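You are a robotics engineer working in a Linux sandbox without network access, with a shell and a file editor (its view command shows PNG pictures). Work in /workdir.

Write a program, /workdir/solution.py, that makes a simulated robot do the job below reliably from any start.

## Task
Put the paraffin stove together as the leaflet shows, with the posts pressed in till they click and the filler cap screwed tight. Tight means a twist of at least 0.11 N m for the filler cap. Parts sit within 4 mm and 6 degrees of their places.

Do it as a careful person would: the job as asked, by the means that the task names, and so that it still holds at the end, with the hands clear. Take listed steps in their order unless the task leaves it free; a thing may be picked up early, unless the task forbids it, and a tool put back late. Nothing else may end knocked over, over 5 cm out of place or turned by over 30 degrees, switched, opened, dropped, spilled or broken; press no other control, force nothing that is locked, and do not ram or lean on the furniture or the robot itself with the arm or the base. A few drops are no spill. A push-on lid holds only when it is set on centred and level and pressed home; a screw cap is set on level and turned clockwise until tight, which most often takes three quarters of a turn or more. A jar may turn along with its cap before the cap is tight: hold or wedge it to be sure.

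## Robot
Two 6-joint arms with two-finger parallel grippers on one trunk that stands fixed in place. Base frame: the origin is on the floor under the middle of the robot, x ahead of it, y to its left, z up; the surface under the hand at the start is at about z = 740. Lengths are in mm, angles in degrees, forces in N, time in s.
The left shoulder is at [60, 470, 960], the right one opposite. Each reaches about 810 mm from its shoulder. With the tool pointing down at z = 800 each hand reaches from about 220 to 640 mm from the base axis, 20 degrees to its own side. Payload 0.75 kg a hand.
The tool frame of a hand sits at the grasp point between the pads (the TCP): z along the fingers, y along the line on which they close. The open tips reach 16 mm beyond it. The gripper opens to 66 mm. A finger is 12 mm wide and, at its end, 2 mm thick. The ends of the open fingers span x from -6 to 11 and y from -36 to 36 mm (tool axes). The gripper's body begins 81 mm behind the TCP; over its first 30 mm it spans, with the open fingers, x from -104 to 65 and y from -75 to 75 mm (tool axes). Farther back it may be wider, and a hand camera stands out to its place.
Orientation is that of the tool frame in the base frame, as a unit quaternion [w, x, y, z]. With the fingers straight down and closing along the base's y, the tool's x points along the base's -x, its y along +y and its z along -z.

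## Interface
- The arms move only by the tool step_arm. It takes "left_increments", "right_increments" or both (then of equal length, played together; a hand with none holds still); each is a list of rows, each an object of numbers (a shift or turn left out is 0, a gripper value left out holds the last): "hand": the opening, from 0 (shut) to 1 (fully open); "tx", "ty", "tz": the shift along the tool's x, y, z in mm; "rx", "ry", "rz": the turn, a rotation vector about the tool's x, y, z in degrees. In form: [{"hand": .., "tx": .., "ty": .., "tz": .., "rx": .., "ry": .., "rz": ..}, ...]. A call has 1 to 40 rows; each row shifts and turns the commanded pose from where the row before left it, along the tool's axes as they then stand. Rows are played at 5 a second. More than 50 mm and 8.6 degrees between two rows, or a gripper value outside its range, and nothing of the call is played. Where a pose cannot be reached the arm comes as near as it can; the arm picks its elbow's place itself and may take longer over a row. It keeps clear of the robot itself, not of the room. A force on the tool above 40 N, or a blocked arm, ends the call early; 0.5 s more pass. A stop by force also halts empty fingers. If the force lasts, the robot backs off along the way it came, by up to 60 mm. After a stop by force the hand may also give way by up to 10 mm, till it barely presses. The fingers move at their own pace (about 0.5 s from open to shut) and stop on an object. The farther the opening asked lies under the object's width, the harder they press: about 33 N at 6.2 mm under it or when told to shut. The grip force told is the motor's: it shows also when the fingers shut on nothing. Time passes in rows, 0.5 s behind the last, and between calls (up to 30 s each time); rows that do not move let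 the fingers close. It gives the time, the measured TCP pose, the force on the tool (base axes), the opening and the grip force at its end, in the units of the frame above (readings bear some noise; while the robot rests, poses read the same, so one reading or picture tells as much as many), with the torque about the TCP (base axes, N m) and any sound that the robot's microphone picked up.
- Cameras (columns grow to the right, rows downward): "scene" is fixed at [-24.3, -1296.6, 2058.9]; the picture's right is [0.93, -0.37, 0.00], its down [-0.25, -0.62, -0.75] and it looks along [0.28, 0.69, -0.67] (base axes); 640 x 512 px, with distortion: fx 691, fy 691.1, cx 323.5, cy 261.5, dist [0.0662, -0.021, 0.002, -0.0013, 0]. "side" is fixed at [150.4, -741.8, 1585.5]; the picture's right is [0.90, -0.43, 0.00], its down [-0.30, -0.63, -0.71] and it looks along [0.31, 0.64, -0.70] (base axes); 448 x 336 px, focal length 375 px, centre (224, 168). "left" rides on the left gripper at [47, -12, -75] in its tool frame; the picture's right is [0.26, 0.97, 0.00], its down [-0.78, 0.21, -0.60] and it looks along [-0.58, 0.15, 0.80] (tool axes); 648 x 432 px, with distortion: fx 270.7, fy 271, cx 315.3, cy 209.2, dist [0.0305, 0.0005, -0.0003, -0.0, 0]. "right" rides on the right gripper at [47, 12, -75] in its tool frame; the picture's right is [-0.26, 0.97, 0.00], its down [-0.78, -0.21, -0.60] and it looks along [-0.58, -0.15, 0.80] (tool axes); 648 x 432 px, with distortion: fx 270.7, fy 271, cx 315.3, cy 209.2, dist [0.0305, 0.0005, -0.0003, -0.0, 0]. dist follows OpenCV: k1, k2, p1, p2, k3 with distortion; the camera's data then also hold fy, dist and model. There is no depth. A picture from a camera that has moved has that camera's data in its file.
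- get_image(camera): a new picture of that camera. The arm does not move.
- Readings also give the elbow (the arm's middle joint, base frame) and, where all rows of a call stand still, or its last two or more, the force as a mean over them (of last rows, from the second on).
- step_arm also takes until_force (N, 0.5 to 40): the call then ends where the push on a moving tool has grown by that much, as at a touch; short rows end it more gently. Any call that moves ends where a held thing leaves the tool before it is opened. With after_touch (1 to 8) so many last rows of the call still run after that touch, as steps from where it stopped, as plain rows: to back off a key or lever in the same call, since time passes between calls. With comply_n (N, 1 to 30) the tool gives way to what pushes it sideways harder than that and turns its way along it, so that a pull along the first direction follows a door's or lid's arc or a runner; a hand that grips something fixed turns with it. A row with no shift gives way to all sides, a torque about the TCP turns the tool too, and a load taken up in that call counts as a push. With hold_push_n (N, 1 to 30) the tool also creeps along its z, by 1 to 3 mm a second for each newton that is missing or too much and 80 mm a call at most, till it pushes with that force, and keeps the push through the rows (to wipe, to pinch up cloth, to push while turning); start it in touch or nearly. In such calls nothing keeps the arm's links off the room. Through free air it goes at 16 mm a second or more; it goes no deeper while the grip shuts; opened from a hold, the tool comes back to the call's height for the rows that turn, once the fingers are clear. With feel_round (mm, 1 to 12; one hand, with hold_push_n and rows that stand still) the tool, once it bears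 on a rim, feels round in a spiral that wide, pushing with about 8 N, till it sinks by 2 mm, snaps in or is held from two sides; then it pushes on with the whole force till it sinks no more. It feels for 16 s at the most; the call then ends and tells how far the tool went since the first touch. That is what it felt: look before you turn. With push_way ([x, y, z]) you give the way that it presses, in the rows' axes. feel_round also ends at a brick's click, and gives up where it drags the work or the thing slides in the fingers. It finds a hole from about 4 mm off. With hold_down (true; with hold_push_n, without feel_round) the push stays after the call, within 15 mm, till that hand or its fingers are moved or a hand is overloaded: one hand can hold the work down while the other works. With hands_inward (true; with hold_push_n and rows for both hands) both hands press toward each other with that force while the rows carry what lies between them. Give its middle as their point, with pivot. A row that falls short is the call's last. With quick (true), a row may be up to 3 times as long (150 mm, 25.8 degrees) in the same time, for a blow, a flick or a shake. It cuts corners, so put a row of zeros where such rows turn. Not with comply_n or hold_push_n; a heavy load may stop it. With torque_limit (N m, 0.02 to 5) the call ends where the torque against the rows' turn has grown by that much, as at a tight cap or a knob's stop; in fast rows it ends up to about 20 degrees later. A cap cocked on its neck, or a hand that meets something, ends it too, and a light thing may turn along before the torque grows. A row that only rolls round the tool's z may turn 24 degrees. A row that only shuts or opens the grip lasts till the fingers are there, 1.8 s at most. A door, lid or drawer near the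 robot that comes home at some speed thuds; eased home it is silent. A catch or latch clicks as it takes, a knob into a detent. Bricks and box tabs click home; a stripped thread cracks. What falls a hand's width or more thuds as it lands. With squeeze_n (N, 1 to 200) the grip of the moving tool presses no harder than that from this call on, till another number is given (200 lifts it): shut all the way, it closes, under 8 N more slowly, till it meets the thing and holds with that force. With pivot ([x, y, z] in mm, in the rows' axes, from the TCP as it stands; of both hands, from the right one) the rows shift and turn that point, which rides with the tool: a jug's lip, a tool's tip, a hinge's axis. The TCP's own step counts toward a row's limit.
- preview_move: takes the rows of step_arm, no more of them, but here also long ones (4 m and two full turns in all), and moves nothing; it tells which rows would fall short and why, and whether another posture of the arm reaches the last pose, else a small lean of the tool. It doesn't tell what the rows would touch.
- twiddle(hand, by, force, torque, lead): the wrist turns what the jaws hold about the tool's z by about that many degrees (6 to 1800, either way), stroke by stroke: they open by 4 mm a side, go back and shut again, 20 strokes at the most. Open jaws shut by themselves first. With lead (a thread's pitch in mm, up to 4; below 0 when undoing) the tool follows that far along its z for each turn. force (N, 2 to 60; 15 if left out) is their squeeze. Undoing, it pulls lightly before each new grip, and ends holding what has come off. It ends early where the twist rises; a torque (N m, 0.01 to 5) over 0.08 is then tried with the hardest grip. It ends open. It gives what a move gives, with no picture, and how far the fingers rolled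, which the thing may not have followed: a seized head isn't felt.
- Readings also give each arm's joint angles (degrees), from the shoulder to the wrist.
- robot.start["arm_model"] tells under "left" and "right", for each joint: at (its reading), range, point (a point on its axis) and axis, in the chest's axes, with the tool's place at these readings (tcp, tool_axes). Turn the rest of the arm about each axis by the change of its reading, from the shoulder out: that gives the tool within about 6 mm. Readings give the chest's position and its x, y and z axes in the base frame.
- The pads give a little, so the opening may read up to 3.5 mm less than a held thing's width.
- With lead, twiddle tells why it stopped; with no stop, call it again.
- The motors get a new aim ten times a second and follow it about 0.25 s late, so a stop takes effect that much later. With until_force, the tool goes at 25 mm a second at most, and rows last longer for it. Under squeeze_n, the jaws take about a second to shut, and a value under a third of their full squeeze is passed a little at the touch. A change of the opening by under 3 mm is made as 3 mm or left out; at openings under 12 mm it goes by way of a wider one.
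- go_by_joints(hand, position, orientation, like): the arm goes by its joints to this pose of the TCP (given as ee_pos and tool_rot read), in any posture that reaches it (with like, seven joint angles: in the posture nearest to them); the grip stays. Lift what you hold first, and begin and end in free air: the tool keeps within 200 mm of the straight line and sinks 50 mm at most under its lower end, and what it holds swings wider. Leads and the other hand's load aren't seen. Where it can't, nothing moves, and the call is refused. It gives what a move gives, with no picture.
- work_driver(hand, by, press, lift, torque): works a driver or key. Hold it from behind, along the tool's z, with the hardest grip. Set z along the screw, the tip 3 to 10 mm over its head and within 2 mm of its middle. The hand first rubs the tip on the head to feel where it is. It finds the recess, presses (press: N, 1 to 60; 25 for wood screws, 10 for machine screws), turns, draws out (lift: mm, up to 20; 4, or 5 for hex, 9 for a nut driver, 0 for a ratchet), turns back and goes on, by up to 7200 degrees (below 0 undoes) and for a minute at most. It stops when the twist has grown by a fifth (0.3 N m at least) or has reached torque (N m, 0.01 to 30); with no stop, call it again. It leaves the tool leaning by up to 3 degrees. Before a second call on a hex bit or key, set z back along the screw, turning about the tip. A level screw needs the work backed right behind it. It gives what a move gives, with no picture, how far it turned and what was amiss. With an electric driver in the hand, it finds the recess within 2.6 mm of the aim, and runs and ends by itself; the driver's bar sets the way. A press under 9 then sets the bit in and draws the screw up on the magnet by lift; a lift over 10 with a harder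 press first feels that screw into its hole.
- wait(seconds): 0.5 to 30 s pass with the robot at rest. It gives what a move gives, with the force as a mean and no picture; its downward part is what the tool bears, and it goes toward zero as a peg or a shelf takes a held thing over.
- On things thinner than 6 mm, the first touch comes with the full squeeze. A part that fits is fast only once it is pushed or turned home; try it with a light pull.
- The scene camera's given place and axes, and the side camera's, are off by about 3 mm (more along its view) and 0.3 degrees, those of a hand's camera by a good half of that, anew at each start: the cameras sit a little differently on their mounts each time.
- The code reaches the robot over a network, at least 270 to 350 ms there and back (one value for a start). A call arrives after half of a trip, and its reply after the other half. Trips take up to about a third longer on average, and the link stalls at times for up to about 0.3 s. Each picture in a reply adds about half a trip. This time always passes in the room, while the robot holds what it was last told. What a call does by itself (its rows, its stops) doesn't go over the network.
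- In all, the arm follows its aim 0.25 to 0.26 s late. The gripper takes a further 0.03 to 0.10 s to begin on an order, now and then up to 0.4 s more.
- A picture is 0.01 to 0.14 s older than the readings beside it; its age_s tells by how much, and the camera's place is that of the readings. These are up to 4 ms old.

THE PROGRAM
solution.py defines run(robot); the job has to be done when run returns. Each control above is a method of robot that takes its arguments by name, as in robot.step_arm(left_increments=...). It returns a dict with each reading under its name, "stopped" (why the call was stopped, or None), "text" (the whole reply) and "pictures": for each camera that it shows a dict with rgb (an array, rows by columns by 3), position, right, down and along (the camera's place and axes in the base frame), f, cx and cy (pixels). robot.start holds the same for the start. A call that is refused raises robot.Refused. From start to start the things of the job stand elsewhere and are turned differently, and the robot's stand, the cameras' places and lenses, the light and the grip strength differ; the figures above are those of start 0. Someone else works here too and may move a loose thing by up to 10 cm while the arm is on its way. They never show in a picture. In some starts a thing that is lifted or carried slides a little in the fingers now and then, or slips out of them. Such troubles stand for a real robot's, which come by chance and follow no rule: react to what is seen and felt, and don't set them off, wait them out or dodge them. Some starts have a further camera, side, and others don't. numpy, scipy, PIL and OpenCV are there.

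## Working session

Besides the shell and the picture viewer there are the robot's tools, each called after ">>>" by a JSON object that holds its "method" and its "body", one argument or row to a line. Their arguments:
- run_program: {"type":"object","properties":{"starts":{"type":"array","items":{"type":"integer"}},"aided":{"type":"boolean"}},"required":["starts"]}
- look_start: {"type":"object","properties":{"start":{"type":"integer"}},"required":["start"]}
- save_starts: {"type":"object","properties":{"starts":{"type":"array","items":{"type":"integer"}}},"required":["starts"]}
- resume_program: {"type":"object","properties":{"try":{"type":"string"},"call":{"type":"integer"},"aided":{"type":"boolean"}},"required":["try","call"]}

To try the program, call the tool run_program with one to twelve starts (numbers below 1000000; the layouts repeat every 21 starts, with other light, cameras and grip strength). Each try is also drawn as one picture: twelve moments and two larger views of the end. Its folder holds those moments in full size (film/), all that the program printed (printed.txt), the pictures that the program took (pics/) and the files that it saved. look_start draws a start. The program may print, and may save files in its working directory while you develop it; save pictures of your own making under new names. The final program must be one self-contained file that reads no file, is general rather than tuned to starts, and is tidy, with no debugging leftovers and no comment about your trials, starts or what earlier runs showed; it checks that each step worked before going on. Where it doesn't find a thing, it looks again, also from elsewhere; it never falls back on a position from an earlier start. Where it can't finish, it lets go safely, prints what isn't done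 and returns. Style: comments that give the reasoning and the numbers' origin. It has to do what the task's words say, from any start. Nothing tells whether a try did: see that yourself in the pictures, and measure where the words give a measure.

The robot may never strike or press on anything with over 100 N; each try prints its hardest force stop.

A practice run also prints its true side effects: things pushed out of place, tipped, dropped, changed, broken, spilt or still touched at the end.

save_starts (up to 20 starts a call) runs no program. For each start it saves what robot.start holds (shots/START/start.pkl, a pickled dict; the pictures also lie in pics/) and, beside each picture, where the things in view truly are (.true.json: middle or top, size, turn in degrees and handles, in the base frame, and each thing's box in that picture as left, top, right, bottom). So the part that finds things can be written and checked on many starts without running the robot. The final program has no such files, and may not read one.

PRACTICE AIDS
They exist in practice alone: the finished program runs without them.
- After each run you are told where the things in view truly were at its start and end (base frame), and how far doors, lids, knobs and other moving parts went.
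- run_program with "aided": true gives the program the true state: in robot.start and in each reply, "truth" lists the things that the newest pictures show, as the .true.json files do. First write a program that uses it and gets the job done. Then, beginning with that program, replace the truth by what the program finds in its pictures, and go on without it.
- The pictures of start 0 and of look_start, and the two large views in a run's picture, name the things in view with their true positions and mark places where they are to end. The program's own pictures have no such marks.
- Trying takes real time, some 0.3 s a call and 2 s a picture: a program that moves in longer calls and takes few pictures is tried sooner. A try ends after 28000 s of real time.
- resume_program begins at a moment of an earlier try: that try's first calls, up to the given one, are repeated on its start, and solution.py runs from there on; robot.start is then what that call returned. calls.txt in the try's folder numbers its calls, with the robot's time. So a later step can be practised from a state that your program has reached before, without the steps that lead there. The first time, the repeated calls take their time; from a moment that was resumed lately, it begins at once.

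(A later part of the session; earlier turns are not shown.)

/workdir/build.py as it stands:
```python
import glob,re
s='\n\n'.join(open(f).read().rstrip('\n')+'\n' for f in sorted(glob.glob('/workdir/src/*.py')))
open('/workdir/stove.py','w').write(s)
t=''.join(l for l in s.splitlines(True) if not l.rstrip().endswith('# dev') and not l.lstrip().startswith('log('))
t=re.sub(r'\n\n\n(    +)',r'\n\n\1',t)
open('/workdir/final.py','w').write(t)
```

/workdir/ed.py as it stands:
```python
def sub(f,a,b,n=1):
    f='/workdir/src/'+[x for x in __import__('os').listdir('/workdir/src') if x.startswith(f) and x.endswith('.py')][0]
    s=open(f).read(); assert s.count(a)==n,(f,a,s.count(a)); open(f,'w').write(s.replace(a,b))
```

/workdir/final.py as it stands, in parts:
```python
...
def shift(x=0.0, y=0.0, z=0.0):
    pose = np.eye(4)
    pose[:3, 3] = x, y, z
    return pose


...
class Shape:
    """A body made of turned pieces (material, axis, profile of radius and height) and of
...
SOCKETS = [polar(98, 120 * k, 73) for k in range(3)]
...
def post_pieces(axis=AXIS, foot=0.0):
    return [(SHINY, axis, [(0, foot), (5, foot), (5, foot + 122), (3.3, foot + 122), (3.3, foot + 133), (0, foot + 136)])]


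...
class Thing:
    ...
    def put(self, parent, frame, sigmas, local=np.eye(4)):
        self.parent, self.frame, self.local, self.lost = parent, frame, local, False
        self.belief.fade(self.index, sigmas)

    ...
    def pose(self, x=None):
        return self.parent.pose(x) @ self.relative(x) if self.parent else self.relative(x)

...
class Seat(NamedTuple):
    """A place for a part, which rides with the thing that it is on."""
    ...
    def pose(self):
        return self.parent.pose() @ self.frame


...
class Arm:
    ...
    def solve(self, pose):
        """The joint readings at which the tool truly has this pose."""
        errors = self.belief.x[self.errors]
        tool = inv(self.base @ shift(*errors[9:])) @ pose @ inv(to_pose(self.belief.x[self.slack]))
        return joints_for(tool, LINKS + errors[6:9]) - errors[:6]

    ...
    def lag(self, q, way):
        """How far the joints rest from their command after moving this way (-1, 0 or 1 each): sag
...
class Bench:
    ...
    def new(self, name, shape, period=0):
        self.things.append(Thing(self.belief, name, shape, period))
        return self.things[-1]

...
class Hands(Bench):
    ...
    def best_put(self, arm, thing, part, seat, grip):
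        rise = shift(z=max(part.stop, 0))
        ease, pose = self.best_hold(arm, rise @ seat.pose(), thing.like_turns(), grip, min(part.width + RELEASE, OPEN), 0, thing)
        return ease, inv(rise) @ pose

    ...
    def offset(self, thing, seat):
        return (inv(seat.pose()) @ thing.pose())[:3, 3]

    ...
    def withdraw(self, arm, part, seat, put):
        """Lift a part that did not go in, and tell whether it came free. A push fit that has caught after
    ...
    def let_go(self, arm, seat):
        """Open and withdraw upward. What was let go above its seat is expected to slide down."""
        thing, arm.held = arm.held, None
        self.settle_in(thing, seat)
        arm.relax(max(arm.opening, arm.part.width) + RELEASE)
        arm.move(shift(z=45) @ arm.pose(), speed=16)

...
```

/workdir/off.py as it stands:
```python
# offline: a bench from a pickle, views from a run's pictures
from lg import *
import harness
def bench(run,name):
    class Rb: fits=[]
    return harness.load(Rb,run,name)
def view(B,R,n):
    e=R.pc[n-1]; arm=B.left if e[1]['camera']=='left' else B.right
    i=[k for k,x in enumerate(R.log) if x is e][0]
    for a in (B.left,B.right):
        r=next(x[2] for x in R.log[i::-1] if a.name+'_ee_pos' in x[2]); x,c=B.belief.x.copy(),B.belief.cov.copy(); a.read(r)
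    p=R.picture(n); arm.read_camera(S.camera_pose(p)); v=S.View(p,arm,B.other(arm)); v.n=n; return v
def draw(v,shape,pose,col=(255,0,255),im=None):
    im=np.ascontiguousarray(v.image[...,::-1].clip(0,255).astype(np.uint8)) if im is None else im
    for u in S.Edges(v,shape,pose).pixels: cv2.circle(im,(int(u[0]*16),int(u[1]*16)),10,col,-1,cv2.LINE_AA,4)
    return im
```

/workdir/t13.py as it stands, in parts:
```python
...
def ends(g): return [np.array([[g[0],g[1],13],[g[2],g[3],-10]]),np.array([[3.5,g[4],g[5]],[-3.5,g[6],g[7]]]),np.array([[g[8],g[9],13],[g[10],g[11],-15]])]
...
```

```bash
cd /workdir && python3 - <<'E'
from ed import sub
sub('g',"""        # What tips in the grip slides a little at each snag, and needs a fresh grip in the end.
        if thing.parent in (self.left, self.right) and thing.parent.part.tips and self.attempt % 4 == 3:
""","""        # When all else fails, a fresh grip may help; sooner for what tips, as that slides a little at each snag.
        if thing.parent in (self.left, self.right) and self.attempt in ((3, 7) if thing.parent.part.tips else (5,)):
""")
E
python3 build.py; cat > t97.py <<'E'
from off import *
S.log=print
for seen,heard in ((1,''),(0,''),(1,'snap ')):
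    B=bench('062_start63','s3'); L,R=B.left,B.right; part=S.POST_PART; B.robot.fits=[]
    rod=B.new('post',S.Shape(S.post_pieces())); seat=S.Seat(B.tank,S.shift(*S.SOCKETS[1][:2],S.POST_FOOT))
    rod.put(B.posts,S.shift(0,0,6),np.zeros(6)); grip=part.grips[1]; put=B.best_put(L,rod,part,seat,grip)[1]
    L.q=L.solve(S.shift(z=10)@put); rod.put(L,np.eye(4),np.zeros(6),S.inv(grip)); L.held=rod; L.part=part; L.heard=heard
    def send(commands,widths=(),**o): L.q=commands[-1]+L.lag(commands[-1],0); L.command=commands[-1]; L.force=L.force+(0,0,4)
    L.send=send; B.photo=lambda a:None; B.sight=lambda *a:seen
    S.log=lambda *a:None
    r=B.withdraw(L,part,seat,put); print(seen,repr(heard),'free' if r else 'stuck',rod.clicked,B.tank.lost,B.offset(rod,seat))
    if not r: B.let_go(L,seat); print('  ',rod.parent is B.tank,rod.pose()[:3,3])
E
python3 t97.py; python3 -c "import final" && awk 'length>130' final.py; cp final.py solution.py; cp -r src src_063; diff final_061.py solution.py | grep -c '^[<>]'
```

```text
1 '' free False False [-0.03  0.03 40.09]
0 '' stuck True True [ -6.5    4.05 -14.9 ]
   True [460.67 124.21 792.76]
1 'snap ' stuck True True [-0.05  0.01 10.07]
   True [460.67 124.21 792.76]
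29
```

>>> {"method": "run_program", "body": {
  "starts": [71,72,73,74,75,76,77,78,79,80,81,82]
}}

```text
start 71: the program ran to its end; ended at 1179 s after 540 calls; force stops 0; side effects: none; picture: runs/063_start71/film.png
truly, at the start (base frame, mm): stove tank middle [524.0, 39.0, 790.0], turned -86.0 degrees; wick middle [570.0, 320.0, 803.0], turned -100.0 degrees; wick middle [564.0, 287.0, 803.0], turned -100.0 degrees; wick middle [558.0, 253.0, 803.0], turned -100.0 degrees; wick middle [552.0, 220.0, 803.0], turned -100.0 degrees; wick middle [605.0, 314.0, 803.0], turned -100.0 degrees; wick middle [599.0, 280.0, 803.0], turned -100.0 degrees; wick middle [593.0, 247.0, 803.0], turned -100.0 degrees; wick middle [587.0, 213.0, 803.0], turned -100.0 degrees; narrow sleeve middle [411.0, -145.0, 780.0], turned -103.0 degrees; wide sleeve middle [550.0, -378.0, 780.0], turned -108.0 degrees; heat jacket middle [570.0, -197.0, 780.0], turned -117.0 degrees; flame spreader middle [296.0, -68.0, 752.0], turned -90.0 degrees; drip plate middle [388.0, 351.0, 748.0], turned -88.0 degrees; pot support middle [370.0, -325.0, 756.0], turned -90.0 degrees; post middle [561.0, 454.0, 814.0], turned -77.0 degrees
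truly, at the end (base frame, mm): stove tank middle [527.0, 38.0, 790.0], turned -86.0 degrees; wick middle [560.0, 56.0, 803.0], turned -85.0 degrees; wick middle [538.0, 75.0, 803.0], turned -76.0 degrees; wick middle [509.0, 72.0, 803.0], turned -57.0 degrees; wick middle [491.0, 50.0, 803.0], turned -105.0 degrees; wick middle [493.0, 21.0, 803.0], turned -96.0 degrees; wick middle [515.0, 3.0, 803.0], turned -90.0 degrees; wick middle [544.0, 4.0, 803.0], turned -87.0 degrees; wick middle [563.0, 27.0, 803.0], turned -125.0 degrees; narrow sleeve middle [527.0, 39.0, 872.0], turned -12.0 degrees; wide sleeve middle [528.0, 40.0, 872.0], turned 25.0 degrees; heat jacket middle [527.0, 40.0, 872.0], turned -101.0 degrees; flame spreader middle [527.0, 40.0, 916.0], turned 154.0 degrees; drip plate middle [526.0, 39.0, 926.0], turned 154.0 degrees; pot support middle [527.0, 38.0, 937.0], turned 0.0 degrees; post middle [624.0, 45.0, 864.0], turned -46.0 degrees
The stove is put together.

start 72: the program ran to its end; ended at 1290 s after 612 calls; force stops 0; side effects: none; picture: runs/063_start72/film.png
truly, at the start (base frame, mm): stove tank middle [475.0, 24.0, 790.0], turned -88.0 degrees; wick middle [570.0, 318.0, 803.0], turned -90.0 degrees; wick middle [570.0, 284.0, 803.0], turned -90.0 degrees; wick middle [570.0, 250.0, 803.0], turned -90.0 degrees; wick middle [570.0, 216.0, 803.0], turned -90.0 degrees; wick middle [606.0, 318.0, 803.0], turned -90.0 degrees; wick middle [606.0, 284.0, 803.0], turned -90.0 degrees; wick middle [606.0, 250.0, 803.0], turned -90.0 degrees; wick middle [606.0, 216.0, 803.0], turned -90.0 degrees; narrow sleeve middle [392.0, -159.0, 780.0], turned -62.0 degrees; wide sleeve middle [562.0, -364.0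, 780.0], turned -93.0 degrees; heat jacket middle [551.0, -193.0, 780.0], turned -92.0 degrees; flame spreader middle [286.0, -127.0, 752.0], turned -85.0 degrees; drip plate middle [412.0, 324.0, 748.0], turned -90.0 degrees; pot support middle [356.0, -335.0, 756.0], turned -98.0 degrees; post middle [617.0, 457.0, 814.0], turned -83.0 degrees
truly, at the end (base frame, mm): stove tank middle [473.0, 32.0, 790.0], turned -86.0 degrees; wick middle [507.0, 50.0, 803.0], turned -89.0 degrees; wick middle [438.0, 15.0, 803.0], turned -97.0 degrees; wick middle [460.0, -4.0, 803.0], turned -90.0 degrees; wick middle [490.0, -2.0, 803.0], turned -89.0 degrees; wick middle [508.0, 21.0, 803.0], turned -125.0 degrees; narrow sleeve middle [473.0, 33.0, 872.0], turned -98.0 degrees; wide sleeve middle [474.0, 33.0, 872.0], turned -135.0 degrees; heat jacket middle [473.0, 33.0, 872.0], turned -38.0 degrees; flame spreader middle [473.0, 33.0, 916.0], turned 140.0 degrees; drip plate middle [473.0, 33.0, 926.0], turned -86.0 degrees; pot support middle [473.0, 34.0, 937.0], turned -175.0 degrees; post middle [570.0, 39.0, 864.0], turned -101.0 degrees; post middle [418.0, 114.0, 864.0], turned -78.0 degrees; post middle [430.0, -56.0, 864.0], turned -160.0 degrees; filler cap middle [378.0, 26.0, 805.0], turned -35.0 degrees
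Trying again, as stopped in row 6 (left hand): the held thing left the tool; the commanded pose is now the measured one.
The stove is put together.

start 73: the program ran to its end; ended at 1482 s after 736 calls; force stops 0; side effects: none; picture: runs/063_start73/film.png
truly, at the start (base frame, mm): stove tank middle [501.0, 43.0, 790.0], turned -91.0 degrees; wick middle [561.0, 317.0, 803.0], turned -95.0 degrees; wick middle [558.0, 283.0, 803.0], turned -95.0 degrees; wick middle [555.0, 249.0, 803.0], turned -95.0 degrees; wick middle [552.0, 215.0, 803.0], turned -95.0 degrees; wick middle [597.0, 314.0, 803.0], turned -95.0 degrees; wick middle [594.0, 280.0, 803.0], turned -95.0 degrees; wick middle [591.0, 246.0, 803.0], turned -95.0 degrees; wick middle [588.0, 212.0, 803.0], turned -95.0 degrees; narrow sleeve middle [442.0, -159.0, 780.0], turned -95.0 degrees; wide sleeve middle [560.0, -389.0, 780.0], turned -103.0 degrees; heat jacket middle [610.0, -203.0, 780.0], turned -103.0 degrees; flame spreader middle [292.0, -146.0, 752.0], turned -96.0 degrees; drip plate middle [370.0, 307.0, 748.0], turned -91.0 degrees; pot support middle [354.0, -324.0, 756.0], turned -88.0 degrees; post middle [687.0, 441.0, 814.0], turned -102.0 degrees
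truly, at the end (base frame, mm): stove tank middle [512.0, 14.0, 790.0], turned -89.0 degrees; wick middle [547.0, 30.0, 803.0], turned -74.0 degrees; wick middle [526.0, 50.0, 803.0], turned -80.0 degrees; wick middle [477.0, 29.0, 803.0], turned -110.0 degrees; wick middle [477.0, 0.0, 803.0], turned -92.0 degrees; wick middle [498.0, -20.0, 803.0], turned -93.0 degrees; wick middle [527.0, -20.0, 803.0], turned -72.0 degrees; wick middle [547.0, 1.0, 803.0], turned -121.0 degrees; narrow sleeve middle [513.0, 15.0, 872.0], turned -121.0 degrees; wide sleeve middle [514.0, 14.0, 872.0], turned -1.0 degrees; heat jacket middle [511.0, 14.0, 872.0], turned -49.0 degrees; flame spreader middle [513.0, 16.0, 916.0], turned 115.0 degrees; drip plate middle [511.0, 14.0, 926.0], turned 150.0 degrees; pot support middle [511.0, 15.0, 937.0], turned -179.0 degrees; post middle [462.0, 99.0, 864.0], turned 169.0 degrees; post middle [610.0, 15.0, 864.0], turned 157.0 degrees
Trying again, as the tank is not where it should be.
Trying again, as stopped in row 7 (left hand): the held thing left the tool; the commanded pose is now the measured one.
Trying again, as the post did not go in.
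Trying again, as the post did not go in.
Trying again, as the post did not go in.
The stove is put together.

start 74: the program ran to its end; ended at 1260 s after 580 calls; force stops 0; side effects: none; picture: runs/063_start74/film.png
truly, at the start (base frame, mm): stove tank middle [518.0, 34.0, 790.0], turned -94.0 degrees; wick middle [604.0, 319.0, 803.0], turned -91.0 degrees; wick middle [604.0, 285.0, 803.0], turned -91.0 degrees; wick middle [603.0, 251.0, 803.0], turned -91.0 degrees; wick middle [603.0, 217.0, 803.0], turned -91.0 degrees; wick middle [640.0, 318.0, 803.0], turned -91.0 degrees; wick middle [640.0, 284.0, 803.0], turned -91.0 degrees; wick middle [639.0, 250.0, 803.0], turned -91.0 degrees; wick middle [639.0, 216.0, 803.0], turned -91.0 degrees; narrow sleeve middle [298.0, -59.0, 780.0], turned -94.0 degrees; wide sleeve middle [521.0, -388.0, 780.0], turned -85.0 degrees; heat jacket middle [541.0, -213.0, 780.0], turned -97.0 degrees; flame spreader middle [302.0, -179.0, 752.0], turned -99.0 degrees; drip plate middle [380.0, 336.0, 748.0], turned -88.0 degrees; pot support middle [349.0, -333.0, 756.0], turned -91.0 degrees; post middle [554.0, 473.0, 814.0], turned -59.0 degrees
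truly, at the end (base frame, mm): stove tank middle [523.0, 33.0, 790.0], turned -94.0 degrees; wick middle [559.0, 45.0, 803.0], turned -87.0 degrees; wick middle [539.0, 67.0, 803.0], turned -78.0 degrees; wick middle [511.0, 69.0, 803.0], turned -68.0 degrees; wick middle [489.0, 50.0, 803.0], turned -106.0 degrees; wick middle [505.0, -1.0, 803.0], turned -103.0 degrees; wick middle [556.0, 16.0, 803.0], turned -114.0 degrees; narrow sleeve middle [524.0, 34.0, 872.0], turned 153.0 degrees; wide sleeve middle [524.0, 33.0, 872.0], turned 44.0 degrees; heat jacket middle [523.0, 34.0, 872.0], turned -38.0 degrees; flame spreader middle [524.0, 34.0, 916.0], turned 47.0 degrees; drip plate middle [523.0, 35.0, 926.0], turned 146.0 degrees; pot support middle [521.0, 33.0, 937.0], turned 177.0 degrees; post middle [620.0, 26.0, 864.0], turned -28.0 degrees; post middle [480.0, 121.0, 864.0], turned -75.0 degrees; filler cap middle [428.0, 40.0, 805.0], turned 7.0 degrees
Trying again, as the flame spreader is not where it should be.
The stove is put together.

start 75: the program ran to its end; ended at 1202 s after 573 calls; force stops 0; side effects: none; picture: runs/063_start75/film.png
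truly, at the start (base frame, mm): stove tank middle [489.0, 37.0, 790.0], turned -95.0 degrees; wick middle [549.0, 309.0, 803.0], turned -94.0 degrees; wick middle [547.0, 276.0, 803.0], turned -94.0 degrees; wick middle [545.0, 242.0, 803.0], turned -94.0 degrees; wick middle [543.0, 208.0, 803.0], turned -94.0 degrees; wick middle [585.0, 307.0, 803.0], turned -94.0 degrees; wick middle [583.0, 273.0, 803.0], turned -94.0 degrees; wick middle [581.0, 239.0, 803.0], turned -94.0 degrees; wick middle [579.0, 205.0, 803.0], turned -94.0 degrees; narrow sleeve middle [389.0, -193.0, 780.0], turned -87.0 degrees; wide sleeve middle [553.0, -365.0, 780.0], turned -100.0 degrees; heat jacket middle [546.0, -186.0, 780.0], turned -80.0 degrees; flame spreader middle [290.0, -161.0, 752.0], turned -77.0 degrees; drip plate middle [384.0, 342.0, 748.0], turned -90.0 degrees; pot support middle [359.0, -334.0, 756.0], turned -91.0 degrees; post middle [679.0, 378.0, 814.0], turned -107.0 degrees
truly, at the end (base frame, mm): stove tank middle [491.0, 38.0, 790.0], turned -95.0 degrees; wick middle [527.0, 49.0, 803.0], turned -85.0 degrees; wick middle [509.0, 71.0, 803.0], turned -77.0 degrees; wick middle [480.0, 74.0, 803.0], turned -68.0 degrees; wick middle [457.0, 56.0, 803.0], turned -115.0 degrees; wick middle [455.0, 27.0, 803.0], turned -81.0 degrees; wick middle [503.0, 1.0, 803.0], turned -85.0 degrees; wick middle [525.0, 20.0, 803.0], turned -126.0 degrees; narrow sleeve middle [491.0, 38.0, 872.0], turned 57.0 degrees; wide sleeve middle [492.0, 39.0, 872.0], turned 32.0 degrees; heat jacket middle [492.0, 39.0, 872.0], turned -109.0 degrees; flame spreader middle [491.0, 39.0, 916.0], turned 124.0 degrees; drip plate middle [490.0, 39.0, 926.0], turned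 145.0 degrees; pot support middle [489.0, 39.0, 937.0], turned 176.0 degrees; post middle [435.0, -42.0, 864.0], turned -137.0 degrees; post middle [450.0, 127.0, 864.0], turned 164.0 degrees
Trying again, as the post did not go in.
The stove is put together.

start 76: the program ran to its end; ended at 1262 s after 593 calls; force stops 0; side effects: none; picture: runs/063_start76/film.png
truly, at the start (base frame, mm): stove tank middle [510.0, 33.0, 790.0], turned -84.0 degrees; wick middle [557.0, 306.0, 803.0], turned -90.0 degrees; wick middle [557.0, 272.0, 803.0], turned -90.0 degrees; wick middle [557.0, 238.0, 803.0], turned -90.0 degrees; wick middle [557.0, 204.0, 803.0], turned -90.0 degrees; wick middle [593.0, 306.0, 803.0], turned -90.0 degrees; wick middle [593.0, 272.0, 803.0], turned -90.0 degrees; wick middle [593.0, 238.0, 803.0], turned -90.0 degrees; wick middle [593.0, 204.0, 803.0], turned -90.0 degrees; narrow sleeve middle [404.0, -154.0, 780.0], turned -100.0 degrees; wide sleeve middle [563.0, -387.0, 780.0], turned -124.0 degrees; heat jacket middle [563.0, -206.0, 780.0], turned -98.0 degrees; flame spreader middle [318.0, -101.0, 752.0], turned -102.0 degrees; drip plate middle [371.0, 362.0, 748.0], turned -88.0 degrees; pot support middle [367.0, -311.0, 756.0], turned -88.0 degrees; post middle [615.0, 462.0, 814.0], turned -74.0 degrees
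truly, at the end (base frame, mm): stove tank middle [511.0, 33.0, 790.0], turned -84.0 degrees; wick middle [545.0, 51.0, 803.0], turned -85.0 degrees; wick middle [522.0, 69.0, 803.0], turned -85.0 degrees; wick middle [493.0, 66.0, 803.0], turned -85.0 degrees; wick middle [478.0, 15.0, 803.0], turned -102.0 degrees; wick middle [475.0, 44.0, 803.0], turned -75.0 degrees; wick middle [501.0, -4.0, 803.0], turned -86.0 degrees; wick middle [529.0, -1.0, 803.0], turned -89.0 degrees; wick middle [548.0, 22.0, 803.0], turned -99.0 degrees; narrow sleeve middle [512.0, 33.0, 872.0], turned 6.0 degrees; wide sleeve middle [512.0, 34.0, 872.0], turned -18.0 degrees; heat jacket middle [511.0, 33.0, 872.0], turned -116.0 degrees; flame spreader middle [511.0, 34.0, 916.0], turned 145.0 degrees; drip plate middle [511.0, 34.0, 926.0], turned 156.0 degrees; pot support middle [511.0, 32.0, 937.0], turned 4.0 degrees; post middle [609.0, 43.0, 864.0], turned -49.0 degrees
Trying again, as stopped in row 9 (left hand): the held thing left the tool; the commanded pose is now the measured one.
The stove is put together.

start 77: the program ran to its end; ended at 1437 s after 626 calls; force stops 0; side effects: none; picture: runs/063_start77/film.png
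truly, at the start (base frame, mm): stove tank middle [519.0, 12.0, 790.0], turned -90.0 degrees; wick middle [559.0, 289.0, 803.0], turned -91.0 degrees; wick middle [559.0, 255.0, 803.0], turned -91.0 degrees; wick middle [559.0, 221.0, 803.0], turned -91.0 degrees; wick middle [558.0, 187.0, 803.0], turned -91.0 degrees; wick middle [595.0, 289.0, 803.0], turned -91.0 degrees; wick middle [595.0, 255.0, 803.0], turned -91.0 degrees; wick middle [595.0, 221.0, 803.0], turned -91.0 degrees; wick middle [594.0, 187.0, 803.0], turned -91.0 degrees; narrow sleeve middle [304.0, -45.0, 780.0], turned -100.0 degrees; wide sleeve middle [598.0, -364.0, 780.0], turned -78.0 degrees; heat jacket middle [557.0, -207.0, 780.0], turned -101.0 degrees; flame spreader middle [332.0, -137.0, 752.0], turned -86.0 degrees; drip plate middle [399.0, 349.0, 748.0], turned -88.0 degrees; pot support middle [357.0, -321.0, 756.0], turned -81.0 degrees; post middle [625.0, 455.0, 814.0], turned -107.0 degrees
truly, at the end (base frame, mm): stove tank middle [526.0, 41.0, 790.0], turned -76.0 degrees; wick middle [503.0, 71.0, 803.0], turned -97.0 degrees; wick middle [496.0, 18.0, 803.0], turned -105.0 degrees; wick middle [521.0, 3.0, 803.0], turned -93.0 degrees; wick middle [564.0, 35.0, 803.0], turned -104.0 degrees; narrow sleeve middle [526.0, 41.0, 872.0], turned -26.0 degrees; wide sleeve middle [526.0, 40.0, 872.0], turned -3.0 degrees; heat jacket middle [526.0, 42.0, 872.0], turned -47.0 degrees; flame spreader middle [527.0, 42.0, 916.0], turned 32.0 degrees; drip plate middle [526.0, 42.0, 926.0], turned -76.0 degrees; pot support middle [526.0, 40.0, 937.0], turned 14.0 degrees; post middle [499.0, -54.0, 864.0], turned -63.0 degrees; post middle [458.0, 111.0, 864.0],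 turned 156.0 degrees; post middle [621.0, 65.0, 864.0], turned 122.0 degrees; filler cap middle [434.0, 18.0, 805.0], turned 13.0 degrees; wick block middle [577.0, 238.0, 760.0], turned -90.0 degrees
Trying again, as the tank is not where it should be.
The stove is put together.

start 78: the program ran to its end; ended at 1168 s after 544 calls; force stops 0; side effects: none; picture: runs/063_start78/film.png
truly, at the start (base frame, mm): stove tank middle [506.0, 23.0, 790.0], turned -97.0 degrees; wick middle [566.0, 319.0, 803.0], turned -89.0 degrees; wick middle [566.0, 285.0, 803.0], turned -89.0 degrees; wick middle [567.0, 251.0, 803.0], turned -89.0 degrees; wick middle [567.0, 217.0, 803.0], turned -89.0 degrees; wick middle [602.0, 320.0, 803.0], turned -89.0 degrees; wick middle [602.0, 286.0, 803.0], turned -89.0 degrees; wick middle [603.0, 252.0, 803.0], turned -89.0 degrees; wick middle [603.0, 218.0, 803.0], turned -89.0 degrees; narrow sleeve middle [408.0, -163.0, 780.0], turned -91.0 degrees; wide sleeve middle [582.0, -360.0, 780.0], turned -63.0 degrees; heat jacket middle [543.0, -212.0, 780.0], turned -89.0 degrees; flame spreader middle [303.0, -141.0, 752.0], turned -93.0 degrees; drip plate middle [392.0, 334.0, 748.0], turned -91.0 degrees; pot support middle [344.0, -329.0, 756.0], turned -88.0 degrees; post middle [636.0, 439.0, 814.0], turned -81.0 degrees
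truly, at the end (base frame, mm): stove tank middle [507.0, 24.0, 790.0], turned -97.0 degrees; wick middle [544.0, 34.0, 803.0], turned -87.0 degrees; wick middle [526.0, 57.0, 803.0], turned -81.0 degrees; wick middle [470.0, 14.0, 803.0], turned -118.0 degrees; wick middle [474.0, 43.0, 803.0], turned -86.0 degrees; wick middle [488.0, -9.0, 803.0], turned -88.0 degrees; narrow sleeve middle [508.0, 25.0, 872.0], turned 11.0 degrees; wide sleeve middle [507.0, 26.0, 872.0], turned -60.0 degrees; heat jacket middle [507.0, 24.0, 872.0], turned -102.0 degrees; flame spreader middle [508.0, 25.0, 916.0], turned 30.0 degrees; drip plate middle [506.0, 25.0, 926.0], turned 143.0 degrees; pot support middle [507.0, 23.0, 937.0], turned 173.0 degrees; post middle [604.0, 11.0, 864.0], turned -64.0 degrees; post middle [470.0, 114.0, 864.0], turned -68.0 degrees; post middle [448.0, -54.0, 864.0], turned -109.0 degrees; filler cap middle [413.0, 36.0, 805.0], turned -47.0 degrees
The stove is put together.

start 79: the program ran to its end; ended at 1348 s after 622 calls; force stops 0; side effects: none; picture: runs/063_start79/film.png
truly, at the start (base frame, mm): stove tank middle [523.0, 34.0, 790.0], turned -86.0 degrees; wick middle [598.0, 308.0, 803.0], turned -77.0 degrees; wick middle [605.0, 275.0, 803.0], turned -77.0 degrees; wick middle [613.0, 241.0, 803.0], turned -77.0 degrees; wick middle [620.0, 208.0, 803.0], turned -77.0 degrees; wick middle [633.0, 316.0, 803.0], turned -77.0 degrees; wick middle [640.0, 283.0, 803.0], turned -77.0 degrees; wick middle [648.0, 249.0, 803.0], turned -77.0 degrees; wick middle [655.0, 216.0, 803.0], turned -77.0 degrees; narrow sleeve middle [416.0, -162.0, 780.0], turned -97.0 degrees; wide sleeve middle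 [574.0, -360.0, 780.0], turned -79.0 degrees; heat jacket middle [568.0, -194.0, 780.0], turned -98.0 degrees; flame spreader middle [303.0, -158.0, 752.0], turned -79.0 degrees; drip plate middle [393.0, 351.0, 748.0], turned -89.0 degrees; pot support middle [348.0, -309.0, 756.0], turned -87.0 degrees; post middle [580.0, 486.0, 814.0], turned -102.0 degrees
truly, at the end (base frame, mm): stove tank middle [466.0, 89.0, 790.0], turned -85.0 degrees; wick middle [500.0, 106.0, 803.0], turned -77.0 degrees; wick middle [477.0, 125.0, 803.0], turned -83.0 degrees; wick middle [430.0, 100.0, 803.0], turned -81.0 degrees; wick middle [455.0, 53.0, 803.0], turned -94.0 degrees; wick middle [448.0, 122.0, 803.0], turned -62.0 degrees; wick middle [432.0, 71.0, 803.0], turned -93.0 degrees; wick middle [484.0, 55.0, 803.0], turned -96.0 degrees; wick middle [502.0, 77.0, 803.0], turned -100.0 degrees; narrow sleeve middle [466.0, 90.0, 872.0], turned 177.0 degrees; wide sleeve middle [467.0, 90.0, 872.0], turned -97.0 degrees; heat jacket middle [467.0, 90.0, 872.0], turned -106.0 degrees; flame spreader middle [465.0, 91.0, 916.0], turned 151.0 degrees; drip plate middle [466.0, 89.0, 926.0], turned -85.0 degrees; pot support middle [465.0, 88.0, 937.0], turned -175.0 degrees; post middle [424.0, 0.0, 864.0], turned -128.0 degrees
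Trying again, as the tank is not where it should be.
The stove is put together.

start 80: the program ran to its end; ended at 1507 s after 670 calls; force stops 0; side effects: none; picture: runs/063_start80/film.png
truly, at the start (base frame, mm): stove tank middle [458.0, 45.0, 790.0], turned -90.0 degrees; wick middle [576.0, 305.0, 803.0], turned -87.0 degrees; wick middle [578.0, 271.0, 803.0], turned -87.0 degrees; wick middle [579.0, 237.0, 803.0], turned -87.0 degrees; wick middle [581.0, 203.0, 803.0], turned -87.0 degrees; wick middle [612.0, 306.0, 803.0], turned -87.0 degrees; wick middle [614.0, 272.0, 803.0], turned -87.0 degrees; wick middle [615.0, 239.0, 803.0], turned -87.0 degrees; wick middle [617.0, 205.0, 803.0], turned -87.0 degrees; narrow sleeve middle [397.0, -179.0, 780.0], turned -116.0 degrees; wide sleeve middle [642.0, -336.0, 780.0], turned -85.0 degrees; heat jacket middle [548.0, -177.0, 780.0], turned -82.0 degrees; flame spreader middle [304.0, -167.0, 752.0], turned -78.0 degrees; drip plate middle [407.0, 360.0, 748.0], turned -86.0 degrees; pot support middle [364.0, -375.0, 756.0], turned -88.0 degrees; post middle [657.0, 429.0, 814.0], turned -72.0 degrees
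truly, at the end (base frame, mm): stove tank middle [459.0, 45.0, 790.0], turned -90.0 degrees; wick middle [494.0, 59.0, 803.0], turned -80.0 degrees; wick middle [445.0, 9.0, 803.0], turned -90.0 degrees; narrow sleeve middle [460.0, 45.0, 872.0], turned -137.0 degrees; wide sleeve middle [461.0, 45.0, 872.0], turned 18.0 degrees; heat jacket middle [459.0, 46.0, 872.0], turned -22.0 degrees; flame spreader middle [460.0, 46.0, 916.0], turned 143.0 degrees; drip plate middle [458.0, 45.0, 926.0], turned 150.0 degrees; pot support middle [458.0, 45.0, 937.0], turned -179.0 degrees; post middle [557.0, 45.0, 864.0], turned -107.0 degrees; post middle [410.0, 129.0, 864.0], turned -70.0 degrees; post middle [411.0, -41.0, 864.0], turned -78.0 degrees; filler cap middle [364.0, 44.0, 805.0], turned -60.0 degrees; wick block middle [595.0, 256.0, 760.0], turned -88.0 degrees; post block middle [666.0, 398.0, 760.0], turned -73.0 degrees
Trying again, as stopped in row 7 (right hand): the held thing left the tool; the commanded pose is now the measured one.
Trying again, as stopped in row 8 (right hand): the held thing left the tool; the commanded pose is now the measured one.
Trying again, as stopped in row 14 (left hand): the held thing left the tool; the commanded pose is now the measured one.
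Trying again, as stopped in row 8 (left hand): the held thing left the tool; the commanded pose is now the measured one.
Trying again, as the drip plate is not where it should be.
The stove is put together.

start 81: the program ran to its end; ended at 1472 s after 660 calls; force stops 1, the hardest at 40 N; side effects: none; picture: runs/063_start81/film.png
truly, at the start (base frame, mm): stove tank middle [489.0, 24.0, 790.0], turned -84.0 degrees; wick middle [581.0, 311.0, 803.0], turned -99.0 degrees; wick middle [575.0, 278.0, 803.0], turned -99.0 degrees; wick middle [570.0, 244.0, 803.0], turned -99.0 degrees; wick middle [564.0, 211.0, 803.0], turned -99.0 degrees; wick middle [616.0, 305.0, 803.0], turned -99.0 degrees; wick middle [611.0, 272.0, 803.0], turned -99.0 degrees; wick middle [605.0, 238.0, 803.0], turned -99.0 degrees; wick middle [600.0, 205.0, 803.0], turned -99.0 degrees; narrow sleeve middle [394.0, -158.0, 780.0], turned -88.0 degrees; wide sleeve middle [582.0, -367.0, 780.0], turned -110.0 degrees; heat jacket middle [566.0, -213.0, 780.0], turned -83.0 degrees; flame spreader middle [297.0, -142.0, 752.0], turned -84.0 degrees; drip plate middle [378.0, 306.0, 748.0], turned -92.0 degrees; pot support middle [360.0, -312.0, 756.0], turned -87.0 degrees; post middle [562.0, 452.0, 814.0], turned -90.0 degrees
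truly, at the end (base frame, mm): stove tank middle [525.0, 44.0, 790.0], turned -70.0 degrees; narrow sleeve middle [526.0, 45.0, 872.0], turned -179.0 degrees; wide sleeve middle [526.0, 45.0, 872.0], turned -147.0 degrees; heat jacket middle [525.0, 45.0, 872.0], turned -30.0 degrees; flame spreader middle [525.0, 46.0, 916.0], turned 146.0 degrees; drip plate middle [524.0, 45.0, 926.0], turned 170.0 degrees; pot support middle [524.0, 46.0, 937.0], turned -161.0 degrees; post middle [618.0, 77.0, 864.0], turned -93.0 degrees; post middle [451.0, 108.0, 864.0], turned -70.0 degrees; post middle [508.0, -52.0, 864.0], turned -10.0 degrees; filler cap middle [436.0, 12.0, 805.0], turned 0.0 degrees; post block middle [560.0, 422.0, 760.0], turned -90.0 degrees; wick block middle [588.0, 260.0, 760.0], turned -98.0 degrees
Trying again, as the tank is not where it should be.
Trying again, as stopped in row 1 (right hand): the force on the tool passed its limit at 40 N (the readings are from after the stop); the commanded pose is now the measured one.
Trying again, as the heat jacket did not go in.
The stove is put together.

start 82: the program ran to its end; ended at 1295 s after 611 calls; force stops 0; side effects: none; picture: runs/063_start82/film.png
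truly, at the start (base frame, mm): stove tank middle [491.0, 40.0, 790.0], turned -93.0 degrees; wick middle [582.0, 318.0, 803.0], turned -90.0 degrees; wick middle [582.0, 284.0, 803.0], turned -90.0 degrees; wick middle [582.0, 250.0, 803.0], turned -90.0 degrees; wick middle [582.0, 216.0, 803.0], turned -90.0 degrees; wick middle [618.0, 318.0, 803.0], turned -90.0 degrees; wick middle [618.0, 284.0, 803.0], turned -90.0 degrees; wick middle [618.0, 250.0, 803.0], turned -90.0 degrees; wick middle [618.0, 216.0, 803.0], turned -90.0 degrees; narrow sleeve middle [421.0, -172.0, 780.0], turned -91.0 degrees; wide sleeve middle [560.0, -390.0, 780.0], turned -75.0 degrees; heat jacket middle [549.0, -212.0, 780.0], turned -87.0 degrees; flame spreader middle [337.0, -156.0, 752.0], turned -109.0 degrees; drip plate middle [381.0, 347.0, 748.0], turned -83.0 degrees; pot support middle [362.0, -318.0, 756.0], turned -85.0 degrees; post middle [716.0, 429.0, 814.0], turned -106.0 degrees
truly, at the end (base frame, mm): stove tank middle [491.0, 39.0, 790.0], turned -93.0 degrees; wick middle [528.0, 51.0, 803.0], turned -83.0 degrees; wick middle [478.0, 74.0, 803.0], turned -63.0 degrees; wick middle [455.0, 26.0, 803.0], turned -108.0 degrees; wick middle [475.0, 4.0, 803.0], turned -83.0 degrees; narrow sleeve middle [492.0, 39.0, 872.0], turned 26.0 degrees; wide sleeve middle [492.0, 40.0, 872.0], turned 33.0 degrees; heat jacket middle [492.0, 39.0, 872.0], turned -102.0 degrees; flame spreader middle [493.0, 39.0, 916.0], turned 17.0 degrees; drip plate middle [491.0, 40.0, 926.0], turned 147.0 degrees; pot support middle [490.0, 39.0, 937.0], turned 178.0 degrees; post middle [447.0, 126.0, 864.0], turned 167.0 degrees; post middle [589.0, 34.0, 864.0], turned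 174.0 degrees; filler cap middle [397.0, 43.0, 805.0], turned -11.0 degrees; wick block middle [598.0, 267.0, 760.0], turned -91.0 degrees
Trying again, as the heat jacket did not go in.
Trying again, as the drip plate is not where it should be.
The stove is put together.
```

```bash
cd /workdir && cmp solution.py final.py && cmp solution.py runs/063_start71/solution.py && echo same && grep -nE "open\(|import |# dev|pickle|truth\b" solution.py; grep -c "held thing left\|slipped" runs/063_start*/printed.txt; python3 - <<'E'
import cv2,glob,numpy as np
ims=[]
for s in range(71,83):
    im=cv2.imread(sorted(glob.glob(f'/workdir/runs/063_start{s}/film/*.png'))[-1])
    hsv=cv2.cvtColor(im,cv2.COLOR_BGR2HSV); m=((hsv[...,0]>55)&(hsv[...,0]<85)&(hsv[...,1]>110)).astype(np.float32)
    y,x=np.unravel_index(cv2.blur(m,(45,45)).argmax(),m.shape)
    c=cv2.resize(cv2.getRectSubPix(im,(190,190),(float(x),float(y)-12)),(380,380),interpolation=cv2.INTER_CUBIC)
    cv2.putText(c,str(s),(5,22),0,.8,(0,255,255),2); ims.append(c)
cv2.imwrite('/workdir/v/ends.png',np.vstack([np.hstack(ims[i:i+4]) for i in (0,4,8)]))
E
```

```text
same
10:from typing import NamedTuple
12:import cv2
13:import numpy as np
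14:from numpy.linalg import inv, norm
15:from scipy.spatial import cKDTree
16:from scipy.spatial.transform import Rotation
1154:        """The first fits were linearised far from the truth, so they are done again from here. Gives the
runs/063_start71/printed.txt:0
runs/063_start72/printed.txt:1
runs/063_start73/printed.txt:1
runs/063_start74/printed.txt:0
runs/063_start75/printed.txt:0
runs/063_start76/printed.txt:1
runs/063_start77/printed.txt:0
runs/063_start78/printed.txt:0
runs/063_start79/printed.txt:0
runs/063_start80/printed.txt:4
runs/063_start81/printed.txt:0
runs/063_start82/printed.txt:0
```

View /workdir/v/ends.png

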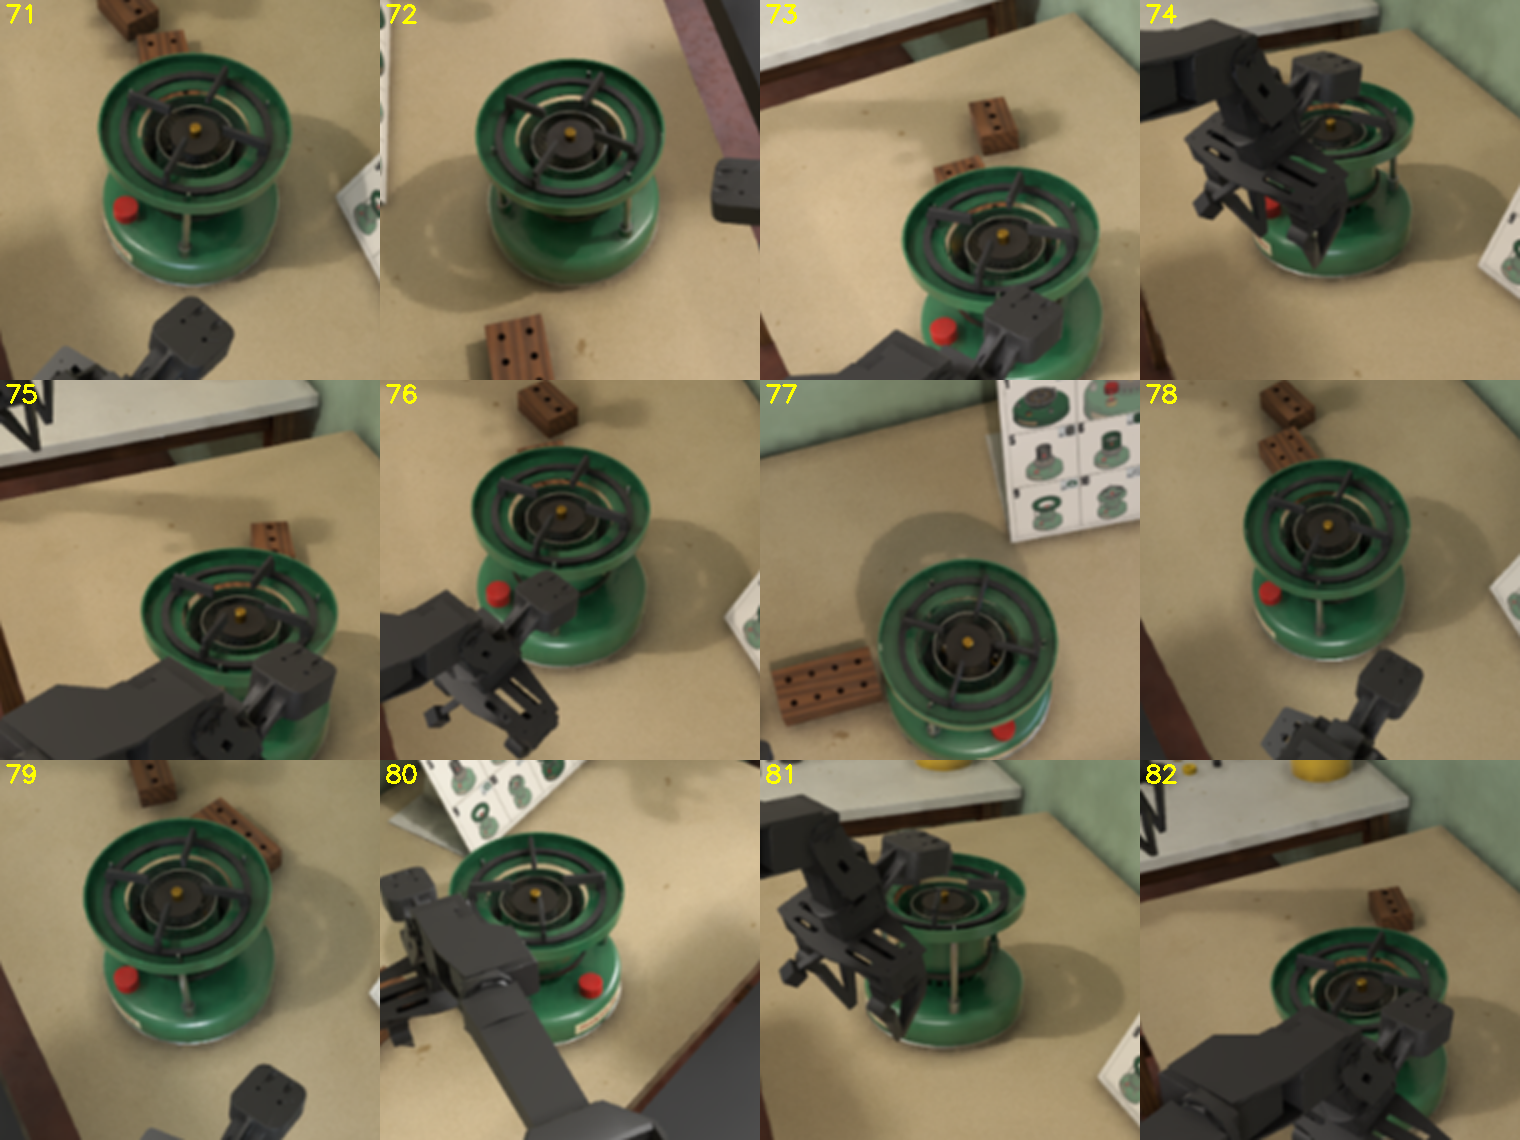

